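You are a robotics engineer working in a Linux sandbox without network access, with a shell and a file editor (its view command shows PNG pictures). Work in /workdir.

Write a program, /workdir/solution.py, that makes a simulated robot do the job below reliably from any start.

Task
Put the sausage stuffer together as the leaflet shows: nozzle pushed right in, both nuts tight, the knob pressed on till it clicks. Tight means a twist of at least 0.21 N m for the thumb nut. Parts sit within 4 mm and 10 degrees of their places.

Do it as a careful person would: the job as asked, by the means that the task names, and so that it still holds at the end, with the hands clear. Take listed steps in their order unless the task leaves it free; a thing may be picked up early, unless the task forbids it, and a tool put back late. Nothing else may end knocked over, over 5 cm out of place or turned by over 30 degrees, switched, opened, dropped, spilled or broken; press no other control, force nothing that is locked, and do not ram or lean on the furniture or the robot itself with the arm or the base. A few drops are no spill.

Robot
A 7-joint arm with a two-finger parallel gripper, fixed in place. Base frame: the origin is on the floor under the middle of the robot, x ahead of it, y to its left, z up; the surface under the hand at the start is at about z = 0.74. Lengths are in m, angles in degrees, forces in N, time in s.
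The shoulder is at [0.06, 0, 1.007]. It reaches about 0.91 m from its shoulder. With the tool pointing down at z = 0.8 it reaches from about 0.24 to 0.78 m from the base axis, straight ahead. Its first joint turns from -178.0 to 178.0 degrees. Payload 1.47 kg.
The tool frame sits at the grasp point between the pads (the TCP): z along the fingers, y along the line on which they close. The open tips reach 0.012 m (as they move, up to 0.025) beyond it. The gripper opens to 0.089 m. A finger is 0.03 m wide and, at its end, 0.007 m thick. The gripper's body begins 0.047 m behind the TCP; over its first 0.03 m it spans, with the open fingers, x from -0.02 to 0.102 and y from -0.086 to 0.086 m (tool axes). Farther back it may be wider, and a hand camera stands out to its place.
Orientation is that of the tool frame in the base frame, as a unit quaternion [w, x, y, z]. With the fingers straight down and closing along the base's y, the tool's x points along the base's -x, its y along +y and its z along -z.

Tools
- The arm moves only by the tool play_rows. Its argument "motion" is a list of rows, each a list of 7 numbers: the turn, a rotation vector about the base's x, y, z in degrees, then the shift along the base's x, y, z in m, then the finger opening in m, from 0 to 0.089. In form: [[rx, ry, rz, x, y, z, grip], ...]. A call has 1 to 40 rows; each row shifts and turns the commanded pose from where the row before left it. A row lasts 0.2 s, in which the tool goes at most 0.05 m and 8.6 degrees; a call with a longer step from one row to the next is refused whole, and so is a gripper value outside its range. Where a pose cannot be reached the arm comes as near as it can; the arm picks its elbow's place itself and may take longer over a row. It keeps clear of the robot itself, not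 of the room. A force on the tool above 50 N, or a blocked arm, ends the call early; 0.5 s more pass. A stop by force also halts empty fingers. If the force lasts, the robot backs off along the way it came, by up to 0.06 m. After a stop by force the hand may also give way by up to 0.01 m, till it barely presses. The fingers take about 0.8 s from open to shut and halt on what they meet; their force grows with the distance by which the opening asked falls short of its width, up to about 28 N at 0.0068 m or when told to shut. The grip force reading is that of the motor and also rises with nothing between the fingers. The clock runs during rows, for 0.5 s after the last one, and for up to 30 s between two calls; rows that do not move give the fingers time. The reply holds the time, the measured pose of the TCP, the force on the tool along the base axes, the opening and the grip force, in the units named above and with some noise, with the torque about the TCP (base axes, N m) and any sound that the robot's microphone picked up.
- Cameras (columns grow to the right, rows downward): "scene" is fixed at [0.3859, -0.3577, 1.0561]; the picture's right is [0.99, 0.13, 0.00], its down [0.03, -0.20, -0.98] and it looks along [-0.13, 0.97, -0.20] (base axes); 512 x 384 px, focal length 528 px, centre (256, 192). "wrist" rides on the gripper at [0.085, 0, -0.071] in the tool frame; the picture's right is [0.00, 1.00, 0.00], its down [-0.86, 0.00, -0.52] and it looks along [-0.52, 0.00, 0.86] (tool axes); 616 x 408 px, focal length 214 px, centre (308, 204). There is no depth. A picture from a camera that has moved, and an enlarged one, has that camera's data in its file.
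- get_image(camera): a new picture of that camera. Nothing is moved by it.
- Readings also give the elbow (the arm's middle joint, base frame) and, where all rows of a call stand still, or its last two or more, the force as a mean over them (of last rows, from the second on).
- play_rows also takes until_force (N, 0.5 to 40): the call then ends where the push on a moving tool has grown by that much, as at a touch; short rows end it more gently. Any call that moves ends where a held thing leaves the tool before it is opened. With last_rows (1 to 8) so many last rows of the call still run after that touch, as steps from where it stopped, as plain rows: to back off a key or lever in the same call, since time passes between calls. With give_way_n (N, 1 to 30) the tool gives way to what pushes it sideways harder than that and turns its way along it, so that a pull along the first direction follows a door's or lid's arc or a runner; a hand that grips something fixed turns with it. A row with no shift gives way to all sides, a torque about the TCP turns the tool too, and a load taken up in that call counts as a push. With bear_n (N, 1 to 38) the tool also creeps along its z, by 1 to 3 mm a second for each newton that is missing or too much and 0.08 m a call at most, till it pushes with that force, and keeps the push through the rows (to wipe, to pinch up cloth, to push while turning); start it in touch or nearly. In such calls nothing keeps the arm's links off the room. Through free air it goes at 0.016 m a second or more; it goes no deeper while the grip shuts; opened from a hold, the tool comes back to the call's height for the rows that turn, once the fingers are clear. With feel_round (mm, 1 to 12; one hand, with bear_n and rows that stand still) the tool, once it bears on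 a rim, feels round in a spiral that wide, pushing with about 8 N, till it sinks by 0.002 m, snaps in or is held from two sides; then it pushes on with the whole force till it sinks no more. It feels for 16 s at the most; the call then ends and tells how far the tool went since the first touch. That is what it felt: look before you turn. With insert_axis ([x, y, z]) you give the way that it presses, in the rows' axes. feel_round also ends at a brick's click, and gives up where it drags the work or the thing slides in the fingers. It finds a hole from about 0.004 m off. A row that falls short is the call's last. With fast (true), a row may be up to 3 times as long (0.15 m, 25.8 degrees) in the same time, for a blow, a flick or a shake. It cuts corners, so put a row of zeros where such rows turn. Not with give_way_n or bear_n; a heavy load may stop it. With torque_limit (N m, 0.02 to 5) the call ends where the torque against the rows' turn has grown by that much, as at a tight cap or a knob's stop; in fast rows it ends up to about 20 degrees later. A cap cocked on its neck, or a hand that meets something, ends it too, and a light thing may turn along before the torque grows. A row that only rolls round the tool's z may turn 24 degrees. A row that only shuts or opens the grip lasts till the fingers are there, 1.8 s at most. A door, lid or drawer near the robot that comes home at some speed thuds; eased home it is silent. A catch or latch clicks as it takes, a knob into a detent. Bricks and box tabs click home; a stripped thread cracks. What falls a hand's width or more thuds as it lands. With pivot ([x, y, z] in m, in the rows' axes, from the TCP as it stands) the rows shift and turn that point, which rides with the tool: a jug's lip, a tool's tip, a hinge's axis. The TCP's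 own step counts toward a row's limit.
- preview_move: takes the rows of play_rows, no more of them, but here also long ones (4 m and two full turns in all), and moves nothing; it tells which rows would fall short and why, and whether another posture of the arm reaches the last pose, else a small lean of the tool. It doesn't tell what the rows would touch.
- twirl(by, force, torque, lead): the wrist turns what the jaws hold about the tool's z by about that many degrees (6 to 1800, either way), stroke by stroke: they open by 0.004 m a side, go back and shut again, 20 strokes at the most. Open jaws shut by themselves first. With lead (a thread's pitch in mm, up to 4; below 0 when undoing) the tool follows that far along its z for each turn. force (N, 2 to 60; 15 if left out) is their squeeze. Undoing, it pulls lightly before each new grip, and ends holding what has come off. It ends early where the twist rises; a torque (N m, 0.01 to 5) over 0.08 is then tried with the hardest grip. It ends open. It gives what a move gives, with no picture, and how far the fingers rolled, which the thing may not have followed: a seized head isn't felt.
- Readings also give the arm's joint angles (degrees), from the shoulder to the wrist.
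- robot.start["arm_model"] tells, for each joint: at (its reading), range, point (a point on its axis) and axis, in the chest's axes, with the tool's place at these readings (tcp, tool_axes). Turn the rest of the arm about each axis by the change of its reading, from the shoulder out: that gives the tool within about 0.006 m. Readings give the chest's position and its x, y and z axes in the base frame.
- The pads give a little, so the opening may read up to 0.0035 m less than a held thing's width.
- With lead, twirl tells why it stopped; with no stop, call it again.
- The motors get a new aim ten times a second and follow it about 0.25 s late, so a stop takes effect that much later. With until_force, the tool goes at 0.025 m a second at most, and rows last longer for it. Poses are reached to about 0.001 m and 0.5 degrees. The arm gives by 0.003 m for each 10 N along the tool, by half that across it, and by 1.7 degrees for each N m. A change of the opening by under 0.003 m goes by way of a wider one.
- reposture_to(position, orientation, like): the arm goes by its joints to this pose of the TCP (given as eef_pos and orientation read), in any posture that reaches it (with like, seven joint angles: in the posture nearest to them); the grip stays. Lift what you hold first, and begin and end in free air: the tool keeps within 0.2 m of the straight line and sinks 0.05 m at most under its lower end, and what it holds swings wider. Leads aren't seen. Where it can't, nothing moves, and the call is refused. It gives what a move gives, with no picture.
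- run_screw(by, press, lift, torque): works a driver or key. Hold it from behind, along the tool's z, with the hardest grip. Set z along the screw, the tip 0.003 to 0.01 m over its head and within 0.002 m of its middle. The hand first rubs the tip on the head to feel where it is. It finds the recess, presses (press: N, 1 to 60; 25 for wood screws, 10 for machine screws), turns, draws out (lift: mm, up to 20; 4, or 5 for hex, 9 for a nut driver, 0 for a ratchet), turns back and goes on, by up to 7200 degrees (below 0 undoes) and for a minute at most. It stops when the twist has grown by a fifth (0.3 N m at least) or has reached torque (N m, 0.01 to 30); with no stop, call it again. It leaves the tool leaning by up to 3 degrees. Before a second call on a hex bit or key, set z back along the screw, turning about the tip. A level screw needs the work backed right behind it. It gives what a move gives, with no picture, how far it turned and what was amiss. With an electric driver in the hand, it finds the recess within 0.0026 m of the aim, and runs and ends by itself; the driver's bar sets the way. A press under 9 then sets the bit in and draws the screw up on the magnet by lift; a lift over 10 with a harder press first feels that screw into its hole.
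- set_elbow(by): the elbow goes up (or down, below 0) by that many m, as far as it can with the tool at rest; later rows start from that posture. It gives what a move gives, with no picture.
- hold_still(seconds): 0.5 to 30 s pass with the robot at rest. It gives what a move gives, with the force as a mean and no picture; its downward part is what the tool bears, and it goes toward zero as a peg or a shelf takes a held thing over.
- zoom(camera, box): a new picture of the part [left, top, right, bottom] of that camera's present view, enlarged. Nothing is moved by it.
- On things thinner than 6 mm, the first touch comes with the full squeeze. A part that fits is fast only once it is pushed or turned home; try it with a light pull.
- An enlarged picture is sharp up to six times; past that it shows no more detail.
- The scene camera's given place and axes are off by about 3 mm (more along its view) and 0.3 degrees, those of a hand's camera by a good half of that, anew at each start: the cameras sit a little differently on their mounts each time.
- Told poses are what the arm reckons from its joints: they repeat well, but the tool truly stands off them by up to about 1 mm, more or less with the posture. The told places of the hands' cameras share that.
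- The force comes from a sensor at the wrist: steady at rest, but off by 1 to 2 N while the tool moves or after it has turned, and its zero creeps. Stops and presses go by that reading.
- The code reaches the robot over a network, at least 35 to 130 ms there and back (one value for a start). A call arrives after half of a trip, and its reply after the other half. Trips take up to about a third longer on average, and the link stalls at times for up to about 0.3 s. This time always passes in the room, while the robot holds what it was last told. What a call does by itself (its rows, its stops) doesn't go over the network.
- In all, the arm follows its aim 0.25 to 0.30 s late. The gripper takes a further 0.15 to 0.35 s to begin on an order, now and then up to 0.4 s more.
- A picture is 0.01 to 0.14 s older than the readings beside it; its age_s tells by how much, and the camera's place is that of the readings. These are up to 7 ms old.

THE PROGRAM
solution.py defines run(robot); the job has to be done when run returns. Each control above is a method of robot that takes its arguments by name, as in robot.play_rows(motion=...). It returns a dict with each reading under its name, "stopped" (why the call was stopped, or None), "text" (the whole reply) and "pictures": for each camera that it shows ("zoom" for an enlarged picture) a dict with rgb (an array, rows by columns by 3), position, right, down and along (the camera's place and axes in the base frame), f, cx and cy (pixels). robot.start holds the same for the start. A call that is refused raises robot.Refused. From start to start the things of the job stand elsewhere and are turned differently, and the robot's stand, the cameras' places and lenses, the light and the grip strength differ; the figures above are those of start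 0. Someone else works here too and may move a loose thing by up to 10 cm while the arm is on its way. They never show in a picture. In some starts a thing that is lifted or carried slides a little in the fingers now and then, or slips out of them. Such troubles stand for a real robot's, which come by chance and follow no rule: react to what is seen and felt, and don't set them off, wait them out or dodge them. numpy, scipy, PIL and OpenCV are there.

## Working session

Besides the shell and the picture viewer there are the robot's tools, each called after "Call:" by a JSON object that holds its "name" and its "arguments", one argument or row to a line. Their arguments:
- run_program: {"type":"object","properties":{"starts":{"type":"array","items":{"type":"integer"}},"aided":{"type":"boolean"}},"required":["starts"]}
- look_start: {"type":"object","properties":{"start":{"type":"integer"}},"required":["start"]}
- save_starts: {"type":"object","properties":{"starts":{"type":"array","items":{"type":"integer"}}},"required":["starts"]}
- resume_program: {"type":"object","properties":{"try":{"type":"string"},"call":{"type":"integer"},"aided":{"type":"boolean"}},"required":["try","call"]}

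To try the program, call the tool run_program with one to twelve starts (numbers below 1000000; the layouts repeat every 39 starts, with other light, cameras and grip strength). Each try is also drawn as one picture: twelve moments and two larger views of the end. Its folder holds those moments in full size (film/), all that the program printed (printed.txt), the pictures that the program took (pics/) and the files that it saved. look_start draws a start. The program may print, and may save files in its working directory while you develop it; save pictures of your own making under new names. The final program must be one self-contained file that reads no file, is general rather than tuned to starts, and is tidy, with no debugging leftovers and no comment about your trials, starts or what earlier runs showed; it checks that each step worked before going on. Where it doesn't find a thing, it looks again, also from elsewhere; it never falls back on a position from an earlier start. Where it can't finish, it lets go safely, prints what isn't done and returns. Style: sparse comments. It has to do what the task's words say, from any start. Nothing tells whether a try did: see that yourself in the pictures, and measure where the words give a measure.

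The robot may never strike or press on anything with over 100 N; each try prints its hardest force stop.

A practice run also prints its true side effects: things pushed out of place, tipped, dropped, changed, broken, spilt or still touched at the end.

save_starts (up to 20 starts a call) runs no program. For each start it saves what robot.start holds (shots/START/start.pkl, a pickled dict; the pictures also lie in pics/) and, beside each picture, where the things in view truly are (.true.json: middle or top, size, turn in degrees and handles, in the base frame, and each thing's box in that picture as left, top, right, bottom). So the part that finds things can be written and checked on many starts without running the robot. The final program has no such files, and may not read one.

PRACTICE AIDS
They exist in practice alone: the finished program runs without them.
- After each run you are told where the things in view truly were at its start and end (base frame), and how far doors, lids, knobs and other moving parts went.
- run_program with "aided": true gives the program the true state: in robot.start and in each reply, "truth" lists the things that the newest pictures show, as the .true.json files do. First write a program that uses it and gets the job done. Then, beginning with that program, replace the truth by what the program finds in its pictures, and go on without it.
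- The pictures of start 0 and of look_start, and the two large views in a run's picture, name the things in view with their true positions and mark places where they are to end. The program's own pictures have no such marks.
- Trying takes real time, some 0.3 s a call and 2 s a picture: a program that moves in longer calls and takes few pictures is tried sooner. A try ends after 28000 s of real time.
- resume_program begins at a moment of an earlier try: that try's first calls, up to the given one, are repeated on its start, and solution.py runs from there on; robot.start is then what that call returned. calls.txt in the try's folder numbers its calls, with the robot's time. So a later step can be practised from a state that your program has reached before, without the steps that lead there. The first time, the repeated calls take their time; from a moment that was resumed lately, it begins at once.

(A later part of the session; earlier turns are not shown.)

```bash
cd /workdir; ls; wc -l src/*; cat build.sh; cat src/a_geometry.py
```

```text
__pycache__
build.sh
dimfit.py
e1.py
e2.py
e2b.py
e3.py
e3h.py
e4.py
e5.py
lib0.py
mont.py
pics
pr.sh
rect.py
runs
shots
solution.py
src
start0
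t.py
t_survey.py
tmp
tr.py
vt.py
  278 src/a_geometry.py
  177 src/b_vision.py
  166 src/c_arm.py
  180 src/d_bench.py
  194 src/e_plan.py
   35 src/z_dev.py
 1030 total
#!/bin/sh
# sh build.sh [dev] [extra.py]
cd /workdir
cat src/[a-y]_*.py > solution.py
[ -n "$2" ] && cat "$2" >> solution.py
[ "$1" = dev ] && cat src/z_dev.py >> solution.py
python3 -m py_compile solution.py && wc -l solution.py
"""Assembles the sausage stuffer: barrel, nozzle, piston, crossbar, two nuts, stop ring, knob.

Parts are found by matching their shapes to the cameras' pictures. Poses are 4 x 4 matrices in
the base frame; lengths are in metres, except for the shapes, which are drawn in millimetres.
"""
from functools import cached_property, lru_cache
from typing import NamedTuple

import cv2
import numpy as np
from scipy.spatial.transform import Rotation

MM = 0.001
X, Y, Z = np.eye(3)
TABLE_TOP = 0.74
BOARD_TOP = 0.754
RED, YELLOW, BLACK, WHITE, STEEL, BLUE = range(6)


# ---------------------------------------------------------------- geometry

def unit(v):
    return v / (np.linalg.norm(v, axis=-1, keepdims=True) + 1e-12)


def wrap(angle):
    return (angle + 180) % 360 - 180


def bearing(v):
    return np.degrees(np.arctan2(v[..., 1], v[..., 0]))


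def angle_between(a, b):
    return np.degrees(np.arccos(np.clip((unit(a) * unit(b)).sum(-1), -1, 1)))


def shift(v):
    pose = np.eye(4)
    pose[:3, 3] = v
    return pose


def turn(rotvec, about=(0, 0, 0)):
    pose = np.eye(4)
    pose[:3, :3] = Rotation.from_rotvec(rotvec, degrees=True).as_matrix()
    pose[:3, 3] = about - pose[:3, :3] @ about
    return pose


def inverse(pose):
    return np.linalg.inv(pose)


def swing(a, b):
    """The smallest turn that takes direction a to direction b."""
    return turn(unit(np.cross(a, b)) * angle_between(a, b))


def apply(pose, points):
    return points @ pose[:3, :3].T + pose[:3, 3]


def difference(a, b):
    """Rotation vector (degrees) and shift that lead from pose a to pose b."""
    spin = Rotation.from_matrix(b[:3, :3] @ a[:3, :3].T).as_rotvec(degrees=True)
    return spin, b[:3, 3] - a[:3, 3]


def spread(length, spacing):
    count = max(1, int(np.ceil(length / spacing)))
    return (np.arange(count) + 0.5) / count


def thin(rows, most):
    return rows if len(rows) <= most else rows[np.linspace(0, len(rows) - 1, most).astype(int)]


def crossing(solids, points, ways, margin):
    """Where the lines points + t * ways enter and leave each convex solid, grown by margin."""
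    depth = solids[..., :3] @ points.T + solids[..., 3:] - margin
    rate = solids[..., :3] @ np.atleast_2d(ways).T
    rate = np.where(np.abs(rate) < 1e-9, 1e-9, rate)
    t = -depth / rate
    return np.where(rate < 0, t, -np.inf).max(1), np.where(rate > 0, t, np.inf).min(1)


def blocked(solids, points, eye, margin):
    if not len(solids) or not len(points):
        return np.zeros(len(points), bool)
    enter, leave = crossing(solids, points, eye - points, margin)
    return ((np.maximum(enter, 0) < leave) & (leave < 1)).any(0)


class Shape:
    """A rigid body as convex solids, sharp edges and coloured surface points."""
    SIDES = 12

    def __init__(self, spacing=4):
        self.spacing = spacing
        self.solids = np.zeros((0, self.SIDES + 2, 4))
        self.edges = np.zeros((0, 4, 3))     # point, tangent, normals of the two faces
        self.flanks = np.zeros((0, 9))       # centre, axis, radius, normal (outward, along)
        self.skin = np.zeros((0, 7))         # point, normal, colour

    def _solid(self, planes, at):
        planes = np.array(planes, float) * [1, 1, 1, MM]
        planes = np.resize(planes, (self.SIDES + 2, 4)) @ inverse(at)
        self.solids = np.concatenate([self.solids, planes[None]])

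    def _edge(self, points, tangents, first, second, at):
        rows = np.stack(np.broadcast_arrays(points * MM, tangents, first, second), 1) @ at[:3, :3].T
        rows[:, 0] += at[:3, 3]
        self.edges = np.concatenate([self.edges, rows])

    def _patch(self, points, normals, colour, at):
        normals = np.broadcast_to(normals, points.shape) @ at[:3, :3].T
        rows = np.c_[apply(at, points * MM), normals, np.full(len(points), colour)]
        self.skin = np.concatenate([self.skin, rows])

    def _spokes(self, radius, gap=0):
        share = spread(max(2 * np.pi * radius, 14 * self.spacing), self.spacing)
        angle = np.radians(-90 + gap + share * (360 - 2 * gap))
        return np.c_[np.cos(angle), np.sin(angle), 0 * angle]

    def lathe(self, profile, at=np.eye(4), gap=0):
        """A turned body. profile: (radius, height, colour) round its section, anticlockwise."""
        corners = np.array([corner[:2] for corner in profile], float)
        steps = np.roll(corners, -1, 0) - corners
        normals = unit(steps[:, ::-1] * [1, -1])
        for i, ((r, z), (dr, dz), (nr, nz)) in enumerate(zip(corners, steps, normals)):
            if r > 0:
                out = self._spokes(r, gap)
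                before = out * normals[i - 1, 0] + Z * normals[i - 1, 1]
                self._edge(out * r + Z * z, np.cross(Z, out), before, out * nr + Z * nz, at)
            if dz < 0:
                continue
            for share in spread(np.hypot(dr, dz), self.spacing):
                radius, height = r + share * dr, z + share * dz
                out = self._spokes(radius, gap)
                self._patch(out * radius + Z * height, out * nr + Z * nz, profile[i][2], at)
                if dz > 2 and not gap:
                    row = np.r_[apply(at, Z * height * MM), at[:3, 2], radius * MM, nr, nz]
                    self.flanks = np.concatenate([self.flanks, row[None]])
            if dz > 0:
                reach = (nr * r + nz * z) - nr * r * (1 - np.cos(np.pi / self.SIDES))
                sides = [(nr * np.cos(a), nr * np.sin(a), nz, -reach)
                         for a in np.arange(self.SIDES) * 2 * np.pi / self.SIDES]
                self._solid(sides + [(0, 0, -1, z), (0, 0, 1, -z - dz)], at)
        return self

    def block(self, low, high, colour, at=np.eye(4)):
        low, high = np.minimum(low, high), np.maximum(low, high)
        size, axes = high - low, np.eye(3)
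        self._solid([(*-axes[i], low[i]) for i in range(3)] + [(*axes[i], -high[i]) for i in range(3)], at)
        for i, j, k in ((0, 1, 2), (1, 2, 0), (2, 0, 1)):
            line = low + np.outer(spread(size[i], self.spacing), axes[i] * size[i])
            sheet = (line[:, None] + np.outer(spread(size[j], self.spacing), axes[j] * size[j])).reshape(-1, 3)
            for a in (0, 1):
                self._patch(sheet + a * axes[k] * size[k], axes[k] * (2 * a - 1), colour, at)
                for b in (0, 1):
                    points = line + a * axes[k] * size[k] + b * axes[j] * size[j]
                    self._edge(points, axes[i], axes[k] * (2 * a - 1), axes[j] * (2 * b - 1), at)
        return self

    def sampled(self, spacing):
        self.spacing = spacing
        return self

    def hole(self, x, radius, heights):
        out = self._spokes(radius)
        for height, facing in zip(heights, (-Z, Z)):
            self._edge(out * radius + X * x + Z * height, np.cross(Z, out), facing, -out, np.eye(4))
        self.skin = self.skin[np.hypot(self.skin[:, 0] / MM - x, self.skin[:, 1] / MM) > radius + 1]
        return self

    @cached_property
    def points(self):
        return np.concatenate([self.edges[:, 0], self.skin[:, :3]])

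    @cached_property
    def bounds(self):
        middle = (self.points.min(0) + self.points.max(0)) / 2
        return middle, np.linalg.norm(self.points - middle, axis=1).max()

    def outline(self, eye):
        """Edge points facing the eye, as rows: point, tangent, whether it lies on a contour."""
        facing = np.einsum('nij,nj->ni', self.edges[:, 2:], eye - self.edges[:, 0]) > 0
        rows = [np.c_[self.edges[:, 0], self.edges[:, 1], ~facing.all(1)][facing.any(1)]]
        centre, axis = self.flanks[:, :3], self.flanks[:, 3:6]
        radius, nr, nz = self.flanks[:, 6:].T[:, :, None]
        height = ((eye - centre) * axis).sum(1, keepdims=True)
        across = eye - centre - height * axis
        cosine = (nr * radius - nz * height) / (nr * np.linalg.norm(across, axis=1, keepdims=True) + 1e-9)
        for side in (-1, 1):
            out = cosine * unit(across) + side * np.sqrt(np.maximum(1 - cosine ** 2, 0)) * np.cross(axis, unit(across))
            found = np.c_[centre + radius * out, nr * axis - nz * out, np.ones(len(out))]
            rows.append(found[np.abs(cosine[:, 0]) < 1])
        rows = np.concatenate(rows)
        return rows[~blocked(self.solids, rows[:, :3], eye, -0.15 * MM)]

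    def face(self, eye, most):
        """Some surface points that the eye sees, as rows: point, colour."""
        toward = (self.skin[:, 3:6] * unit(eye - self.skin[:, :3])).sum(1)
        rows = thin(self.skin[toward > 0.3], most)
        return rows[~blocked(self.solids, rows[:, :3], eye, -0.15 * MM)][:, [0, 1, 2, 6]]


# ---------------------------------------------------------------- the things

POST_X = 64 * MM
OUTLET = shift(Z * 20 * MM) @ turn(X * 90)

BOARD = Shape(25).block((-440, -150, -14), (440, 150, 0), BLUE)
CRADLE = Shape().block((-18, -17, 4), (18, 1, 15), BLUE).block((-18, -17, 71), (18, 1, 82), BLUE)
FRAME = Shape(11).block((-89.7, -49.8, 0), (89.7, 49.8, 11.5), RED).sampled(5)
FRAME.lathe([(31, 14, RED), (36, 14, RED), (36, 27.5, RED), (31, 27.5, RED)], gap=29)
for post_x in (-POST_X, POST_X):
    FRAME.lathe([(0, 14, STEEL), (7, 14, STEEL), (7, 125, STEEL), (4, 125, STEEL), (4, 151, STEEL),
                 (3, 153, STEEL), (0, 153, STEEL)], shift(X * post_x))
BARREL = Shape(6).lathe([(0, 0, STEEL), (28.8, 0, STEEL), (28.8, 110, STEEL), (25.4, 110, STEEL),
                         (25.4, 4, STEEL), (0, 4, STEEL)]).sampled(3)
BARREL.lathe([(9.2, 28, STEEL), (12, 28, STEEL), (12, 51.5, STEEL), (9.2, 51.5, STEEL)], OUTLET)
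NOZZLE = Shape().lathe([(4.5, 0, WHITE), (7.7, 0, WHITE), (7.7, 18, WHITE), (13, 18, WHITE), (13, 24.2, WHITE),
                        (10.2, 24.2, WHITE), (7.5, 87.7, WHITE), (4.5, 87.7, WHITE)])
PISTON = Shape(5).lathe([(0, 0, WHITE), (25.4, 0, STEEL), (25.4, 18, WHITE), (6, 18, STEEL), (6, 154.2, STEEL),
                         (4, 154.2, STEEL), (4, 165.8, STEEL), (3, 167, STEEL), (0, 167, STEEL)])
CROSSBAR = Shape(5).block((-80, -15, 0), (80, 15, 13), RED)
CROSSBAR.hole(-64, 4.7, (0, 13)).hole(0, 7, (0, 13)).hole(64, 4.7, (0, 13))
NUT = Shape(3).lathe([(4.2, 0, YELLOW), (8, 0, YELLOW), (8, 7.5, BLACK), (15, 7.5, BLACK), (15, 18, BLACK),
                      (4.2, 18, BLACK)])
RING = Shape(3).lathe([(6.5, 0, YELLOW), (12, 0, YELLOW), (12, 17.8, YELLOW), (6.5, 17.8, YELLOW)])
KNOB = Shape().lathe([(4.5, 0, WHITE), (10, 0, WHITE), (10, 18, WHITE), (21, 18, WHITE), (21, 28.2, WHITE),
                      (15, 34, WHITE), (0, 34, WHITE)])


def finger_reach(opening):
    """How far the finger tips stand beyond the TCP."""
    return np.sqrt(0.055 ** 2 - (opening / 2 - 0.009) ** 2) - 0.030


@lru_cache(maxsize=None)
def hand_shape(opening_mm):
    half, tip = opening_mm / 2, finger_reach(opening_mm * MM) / MM
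    hand = Shape(9)
    for side in (-1, 1):
        hand.block((-15, side * half, tip - 40), (15, side * (half + 8), tip), BLACK)
        hand.block((-16, side * half, tip - 56), (16, side * (half + 20), tip - 34), BLACK)
        hand.block((-16, side * 10, -95), (16, side * max(half + 42, 60), tip - 50), BLACK)
    hand.sampled(20)
    hand.block((-38, -52, -150), (38, 52, -47), WHITE)
    hand.block((30, -22, -100), (102, 22, -47), BLACK)
    hand.block((-50, -50, -290), (50, 50, -150), WHITE)
    return hand


class Thing:
    """A shape with its present pose; pose is None while it is lost."""

    def __init__(self, name, shape, pose=None):
        self.name, self.shape, self.pose = name, shape, pose
        self.middle, self.radius = shape.bounds

    @property
    def centre(self):
        return apply(self.pose, self.middle)

    @property
    def solids(self):
        return self.shape.solids @ inverse(self.pose)

    @property
    def points(self):
        return apply(self.pose, self.shape.points)


def hand_at(pose, opening):
    return Thing('hand', hand_shape(round(opening / MM)), pose)
```

```bash
cd /workdir; cat src/b_vision.py src/c_arm.py
```

```text
# ---------------------------------------------------------------- pictures

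def ramp(value, zero, one):
    return np.clip((value - zero) / (one - zero), 0, 1)


class View:
    """One picture with its camera. mount is the correction to the camera's told pose."""
    BINS = 8

    def __init__(self, picture, mount, hand):
        self.rgb = picture['rgb'].astype(np.float32)
        self.told = shift(picture['position'])
        axes = np.c_[picture['right'], picture['down'], picture['along']]
        self.told[:3, :3] = Rotation.from_matrix(axes).as_matrix()
        self.mount, self.hand = mount, hand
        self.f, self.middle = picture['f'], np.array([picture['cx'], picture['cy']])
        self.size = np.array(self.rgb.shape[1::-1])
        red, green, blue = cv2.blur(self.rgb, (5, 5)).transpose(2, 0, 1)
        board = (blue > 1.6 * red + 5) & (blue > 1.15 * green)
        self.rgb /= np.percentile(blue[board], 60) if board.mean() > 0.02 else 140
        self._levels, self._maps = {}, {}

    @property
    def pose(self):
        return self.told @ self.mount

    @property
    def eye(self):
        return self.pose[:3, 3]

    def project(self, points):
        local = apply(inverse(self.pose), points)
        depth = np.maximum(local[..., 2], 1e-3)
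        return self.middle + self.f * local[..., :2] / depth[..., None], depth

    def on_plane(self, pixels, height):
        rays = np.c_[(pixels - self.middle) / self.f, np.ones(len(pixels))] @ self.pose[:3, :3].T
        return self.eye + rays * ((height - self.eye[2]) / np.minimum(rays[:, 2:], -1e-3))

    def shows(self, points, others):
        """Which points lie in the picture, clear of the hand and the other things."""
        pixels, _ = self.project(points)
        seen = ((pixels > 3) & (pixels < self.size - 3)).all(1)
        if seen.any():
            middle = points[seen].mean(0)
            extent = np.linalg.norm(points[seen] - middle, axis=1).max()
            way = self.eye - middle
            for other in [self.hand, *others]:
                share = np.clip((other.centre - middle) @ way / (way @ way), 0, 1)
                if np.linalg.norm(middle + share * way - other.centre) < other.radius + extent:
                    margin = 0.7 * MM if other is self.hand else -0.1 * MM
                    seen[seen] = ~blocked(other.solids, points[seen], self.eye, margin)
        return seen

    def level(self, grain, depth):
        """The number of halvings after which a pixel is about grain wide at this depth."""
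        return int(np.clip(np.round(np.log2(grain * self.f / depth)), 0, 4))

    def image(self, level):
        if level not in self._levels:
            small = cv2.resize(self.rgb, None, fx=0.5 ** level, fy=0.5 ** level, interpolation=cv2.INTER_AREA)
            self._levels[level] = cv2.GaussianBlur(small, (0, 0), 0.7)
        return self._levels[level]

    def maps(self, level):
        """Per pixel, from 0 to 1: an edge in each of BINS directions, then each colour."""
        if level not in self._maps:
            image = self.image(level)
            gx, gy = (cv2.Sobel(np.sqrt(image + 0.02), cv2.CV_32F, *order) / 8 for order in ((1, 0), (0, 1)))
            slopes = [np.linalg.norm(gx * np.cos(a) + gy * np.sin(a), axis=2)
                      for a in np.arange(self.BINS, dtype=np.float32) * np.pi / self.BINS]
            steepest = cv2.dilate(np.max(slopes, 0), np.ones((5, 5)))
            edges = [ramp(slopes[i] - slopes[i - self.BINS // 2], 0.004, 0.022) * ramp(slopes[i] / (steepest + 1e-6), 0.15, 0.6)
                     for i in range(self.BINS)]
            r, g, b = image.transpose(2, 0, 1)
            top, low = image.max(2), image.min(2)
            red = ramp((r - np.maximum(g, b)) / (top + 0.1), 0.1, 0.28)
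            yellow = ramp((np.minimum(r, g) - b) / (top + 0.1), 0.14, 0.3) * ramp(g / (r + 0.01), 0.45, 0.6)
            blue = ramp((b - r) / (top + 0.1), 0.25, 0.42)
            plain = (1 - red) * (1 - yellow) * (1 - blue)
            colours = [red * (1 - yellow), yellow, plain * ramp(top, 0.95, 0.72), plain * ramp(low, 0.45, 0.75),
                       0.6 + 0.4 * plain, blue]
            self._maps[level] = np.array(edges + colours, np.float32)
        return self._maps[level]

    def read(self, level, layers, points):
        maps = self.maps(level)
        pixels = (self.project(points)[0] * 0.5 ** level).astype(int)
        return maps[layers, pixels[..., 1].clip(0, maps.shape[1] - 1), pixels[..., 0].clip(0, maps.shape[2] - 1)]

    def edge_points(self, shape, pose, others, contours=False, most=900):
        """The shape's visible edge points, their normals in the picture, and the share in view."""
        rows = shape.outline(apply(inverse(pose), self.eye))
        rows = thin(rows[rows[:, 6] > 0] if contours else rows, most)
        points, tangents = apply(pose, rows[:, :3]), rows[:, 3:6] @ pose[:3, :3].T
        seen = self.shows(points, others)
        points, tangents = points[seen], tangents[seen]
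        along = unit(self.project(points + tangents * 1e-4)[0] - self.project(points)[0])
        return points, along[:, ::-1] * [1, -1], seen.sum() / max(len(seen), 1)

    def edge_offsets(self, points, normals, reach):
        """How far along its normal the picture's edge lies from each point, and how clear it is."""
        pixels, depth = self.project(points)
        level = self.level(reach / 5, np.median(depth))
        step = np.maximum(reach / 5 * self.f / depth * 0.5 ** level, 0.45)
        steps = np.arange(-8, 9)
        line = pixels[:, None] * 0.5 ** level - 0.5 + (normals * step[:, None])[:, None] * steps[:, None]
        aside = (normals[:, ::-1] * [1, -1] * step[:, None])[:, None]
        profile = sum(cv2.remap(self.image(level), (line + k * aside).astype(np.float32), None, cv2.INTER_LINEAR,
                                borderMode=cv2.BORDER_REPLICATE) for k in (-1.5, 0, 1.5)) / 3
        profile = np.sqrt(profile + 0.02)
        slope = np.linalg.norm(profile[:, 2:] - profile[:, :-2], axis=2) / (2 * step[:, None])
        left, here, right = slope[:, :-2], slope[:, 1:-1], slope[:, 2:]
        merit = np.sqrt(here) * np.exp(-(steps[2:-2] / 6) ** 2) * ((here >= left) & (here > right))
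        best = np.arange(len(points)), merit.argmax(1)
        fine = 0.5 * (left[best] - right[best]) / np.minimum(left[best] - 2 * here[best] + right[best], -1e-9)
        offset = (steps[2:-2][best[1]] + fine.clip(-1, 1)) * step * 2 ** level * depth / self.f
        return offset, ramp(here[best], 0.004, 0.025) * (merit[best] > 0)


def likeness(shape, pose, views, others, grain, shifts=np.zeros((1, 3)), most=90):
    """How well the pictures show the shape at each shift from pose (0 to 1), and how much is in view."""
    total, weight, best_share = np.zeros(len(shifts)), 0, 0
    for view in views:
        points, normals, share = view.edge_points(shape, pose, others, True, most)
        face = shape.face(apply(inverse(pose), view.eye), 50)
        spots = apply(pose, face[:, :3])
        seen = view.shows(spots, others)
        if len(points) < 6 or seen.sum() < 2:
            continue
        depth = np.median(view.project(points)[1])
        level = view.level(max(grain, 0.006 * depth), depth)
        bins = np.round(bearing(normals) / 180 * View.BINS).astype(int) % View.BINS
        edges = view.read(level, bins, points + shifts[:, None]).mean(1)
        colours = view.read(level, View.BINS + face[seen, 3].astype(int), spots[seen] + shifts[:, None]).mean(1)
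        total += share * edges * colours
        weight += share
        best_share = max(best_share, share)
    return total / max(weight, 1e-9), best_share


def fit(thing, views, others, slack, reaches=(3 * MM, 1.5 * MM, 0.8 * MM), axes=np.eye(3), calibrate=False):
    """Moves the thing onto its edges in the pictures.

    slack: how far it may be off, as turns (degrees) about and shifts along the three axes.
    With calibrate, the mount of the pictures' camera is fitted too.
    """
    slack = np.r_[np.radians(slack[:3]), slack[3:], np.array([0.004] * 3 + [0.002] * 3) * calibrate]
    moved = np.zeros(12)
    for reach in np.repeat(reaches, 2):
        rows, offsets, weights = [], [], []
        for view in views:
            points, normals, _ = view.edge_points(thing.shape, thing.pose, others)
            if len(points) < 6:
                continue
            offset, clear = view.edge_offsets(points, normals, reach)
            local = apply(inverse(view.pose), points)
            push = np.c_[normals, -(normals * local[:, :2]).sum(1) / local[:, 2]]
            world = push @ view.pose[:3, :3].T
            rows.append(np.c_[np.cross(points - thing.centre, world) @ axes, world @ axes, -np.cross(local, push), -push])
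            offsets.append(offset)
            weights.append(clear / (0.6 * MM + local[:, 2] / view.f) ** 2)
        if not rows:
            return
        rows, offsets, weights = np.concatenate(rows) * slack, np.concatenate(offsets), np.concatenate(weights)
        step = np.zeros(12)
        for _ in range(5):
            weighted = rows.T * weights / (1 + ((offsets - rows @ step) / (reach / 3)) ** 2)
            step = np.linalg.solve(weighted @ rows + np.eye(12), weighted @ offsets - moved)
        moved += step
        spin, slide, camera_spin, camera_slide = (step * slack).reshape(4, 3)
        thing.pose = shift(axes @ slide) @ turn(np.degrees(axes @ spin), thing.centre) @ thing.pose
        if calibrate:
            views[0].mount[:] = views[0].mount @ shift(camera_slide) @ turn(np.degrees(camera_spin))


# ---------------------------------------------------------------- the arm

SHOULDER = np.array([0.06, 0, 1.007])
UPPER_ARM, FOREARM, WRIST_OFFSET, HAND_LENGTH = 0.2977, 0.3512, 0.076, 0.247
WIDE_OPEN = 0.088


class Failure(Exception):
    """The job cannot be finished."""


class Upset(Exception):
    """A step went wrong in a way that a new look and a new try may mend."""


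def tool_pose(position, azimuth, lean=0):
    """Fingers down, camera side toward azimuth, finger tips swung toward that side by lean."""
    azimuth, lean = np.broadcast_arrays(azimuth, lean)
    angles = np.stack([azimuth, -lean, np.full(lean.shape, 180)], -1)
    pose = np.tile(np.eye(4), lean.shape + (1, 1))
    pose[..., :3, :3] = Rotation.from_euler('ZYX', angles, degrees=True).as_matrix()
    pose[..., :3, 3] = position
    return pose


def heading(azimuth):
    return np.stack([np.cos(np.radians(azimuth)), np.sin(np.radians(azimuth)), 0 * azimuth], -1)


def station(pose):
    """A tool pose as seen from the shoulder: radius, bearing, height, camera side, lean."""
    arm = pose[..., :3, 3] - SHOULDER
    azimuth = bearing(pose[..., :3, 1]) + 90
    lean = np.degrees(np.arctan2((pose[..., :3, 2] * heading(azimuth)).sum(-1), -pose[..., 2, 2]))
    return np.stack([np.hypot(arm[..., 0], arm[..., 1]), bearing(arm), pose[..., 2, 3],
                     wrap(azimuth - bearing(arm)), lean], -1)


def at_station(stations):
    radius, direction, height, side, lean = np.moveaxis(stations, -1, 0)
    position = SHOULDER * [1, 1, 0] + heading(direction) * radius[..., None] + Z * height[..., None]
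    return tool_pose(position, direction + side, lean)


def posture(pose):
    """Joint angles with the elbow straight up, and a strain that passes 1 where that posture fails."""
    def about(axis, a, b):
        return np.degrees(np.arctan2((np.cross(a, b) * axis).sum(-1), (a * b).sum(-1)))

    fingers = pose[..., :3, 2]
    flange = pose[..., :3, 3] - HAND_LENGTH * fingers - SHOULDER
    offset = unit(flange * [1, 1, 0])
    for _ in range(6):
        wrist = flange - WRIST_OFFSET * offset
        span, flat = np.linalg.norm(wrist, axis=-1), np.hypot(wrist[..., 0], wrist[..., 1])
        rise = np.degrees(np.arctan2(wrist[..., 2], flat))
        at_wrist, at_shoulder = (np.degrees(np.arccos(np.clip((a * a + span ** 2 - b * b) / (2 * a * span), -1, 1)))
                                 for a, b in ((FOREARM, UPPER_ARM), (UPPER_ARM, FOREARM)))
        pitch = np.radians(rise - at_wrist - 12.75)[..., None]
        forearm = heading(bearing(wrist)) * np.cos(pitch) + Z * np.sin(pitch)
        hinge = unit(np.cross(forearm, fingers))
        offset = np.cross(fingers, hinge)
    q2 = 90 - rise - at_shoulder - 10.15
    q5 = about(forearm, heading(bearing(wrist) + 90), hinge)
    q6 = angle_between(forearm, fingers)
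    q7 = about(fingers, offset, pose[..., :3, 0])
    joints = np.stack([bearing(wrist), q2, 0 * q2, at_wrist + at_shoulder + 22.9, q5, q6, q7], -1)
    camera = pose[..., :3, 3] + pose[..., :3, :3] @ np.array([0.1, 0, -0.07]) - SHOULDER
    limits = [(span - 0.60) / 0.043, (0.19 - span) / 0.05, (0.16 - flat) / 0.05, (24 - q6) / 12, (abs(q5) - 60) / 35,
              (abs(q7) - 150) / 28, (0.16 - np.hypot(camera[..., 0], camera[..., 1])) / 0.06]
    return joints, np.maximum(np.max(limits, 0), 0)


class Arm:
    """Moves the robot and takes its pictures."""

    def __init__(self, robot):
        self.robot = robot
        self.reading = robot.start
        self.aim, self.opening = self.pose, WIDE_OPEN
        self.mounts = {'wrist': np.eye(4), 'scene': np.eye(4)}
        self.first_views = {name: self.view(robot.start['pictures'][name], name) for name in self.mounts}
        self.camera_in_hand = inverse(self.pose) @ self.first_views['wrist'].told

    @property
    def pose(self):
        pose = shift(self.reading['eef_pos'])
        pose[:3, :3] = Rotation.from_quat(np.roll(self.reading['orientation'], -1)).as_matrix()
        return pose

    @property
    def width(self):
        return self.reading['grip_width']

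    def view(self, picture, camera):
        return View(picture, self.mounts[camera], hand_at(self.pose, self.width))

    def look(self, points=None, camera='wrist'):
        """A new picture, enlarged round the points if any are given."""
        if points is None:
            return self.view(self.robot.get_image(camera=camera)['pictures'][camera], camera)
        whole = self.first_views[camera]
        if camera == 'wrist':
            points = apply(whole.told @ inverse(self.pose @ self.camera_in_hand), points)
        pixels = whole.project(points)[0].clip(0, whole.size)
        low, high = pixels.min(0) - 8, pixels.max(0) + 8
        half = whole.size / 2 * np.clip(((high - low) / whole.size).max(), 1 / 6, 1)
        middle = ((low + high) / 2).clip(half, whole.size - half)
        box = np.r_[middle - half, middle + half].clip(0, np.tile(whole.size, 2))
        return self.view(self.robot.zoom(camera=camera, box=box.tolist())['pictures']['zoom'], camera)

    def call(self, control, **arguments):
        self.reading = getattr(self.robot, control)(**arguments)
        stopped = self.reading['stopped'] or ''
        fell_short = 'out of reach' in self.reading['text']
        if stopped or fell_short or control != 'play_rows' or 'bear_n' in arguments:
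            self.aim = self.pose
        if 'left the tool' in stopped:
            raise Upset('the part slipped out of the fingers')
        if 'passed its limit' in stopped or 'blocked' in stopped:
            raise Upset(stopped)
        return bool(stopped) or fell_short

    def play(self, steps, **options):
        """Plays steps (turn and shift); True if they were cut short."""
        rows = [[*map(float, step), float(self.opening)] for step in steps]
        return any(self.call('play_rows', motion=rows[i:i + 40], **options) for i in range(0, len(rows), 40))

    def follow(self, poses, stride=0.035, rest=0, **options):
        steps = []
        for pose in poses:
            spin, slide = difference(self.aim, pose)
            count = int(max(np.linalg.norm(slide) / stride, np.linalg.norm(spin) / 8.3)) + 1
            steps += [np.r_[spin, slide] / count] * count
            self.aim = pose
        return self.play(steps + [np.zeros(6)] * rest, **options)

    def move(self, pose, stride=0.035):
        self.follow([pose], stride)

    def nudge(self, by, stride=0.035):
        self.move(shift(by) @ self.aim, stride)

    def place_exactly(self, pose):
        self.follow([pose], 0.015, rest=1)
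        for _ in range(2):
            spin, slide = difference(self.pose, pose)
            if 0.3 * MM < np.linalg.norm(slide) < 5 * MM:
                self.play([np.r_[0, 0, 0, slide], np.zeros(6)])

    def feel(self, pose, force, stride=0.004):
        """Goes toward pose until it meets something; True if it did."""
        return self.follow([pose], stride, until_force=force)

    def grip(self, opening):
        self.opening = min(opening, WIDE_OPEN)
        self.play([np.zeros(6)])

    def repose(self, pose):
        """Goes to pose by the joints, ending with the elbow up."""
        quaternion = np.roll(Rotation.from_matrix(pose[:3, :3]).as_quat(), 1)
        self.call('reposture_to', position=pose[:3, 3].tolist(), orientation=quaternion.tolist(),
                  like=posture(pose)[0].tolist())
        self.aim = pose
```

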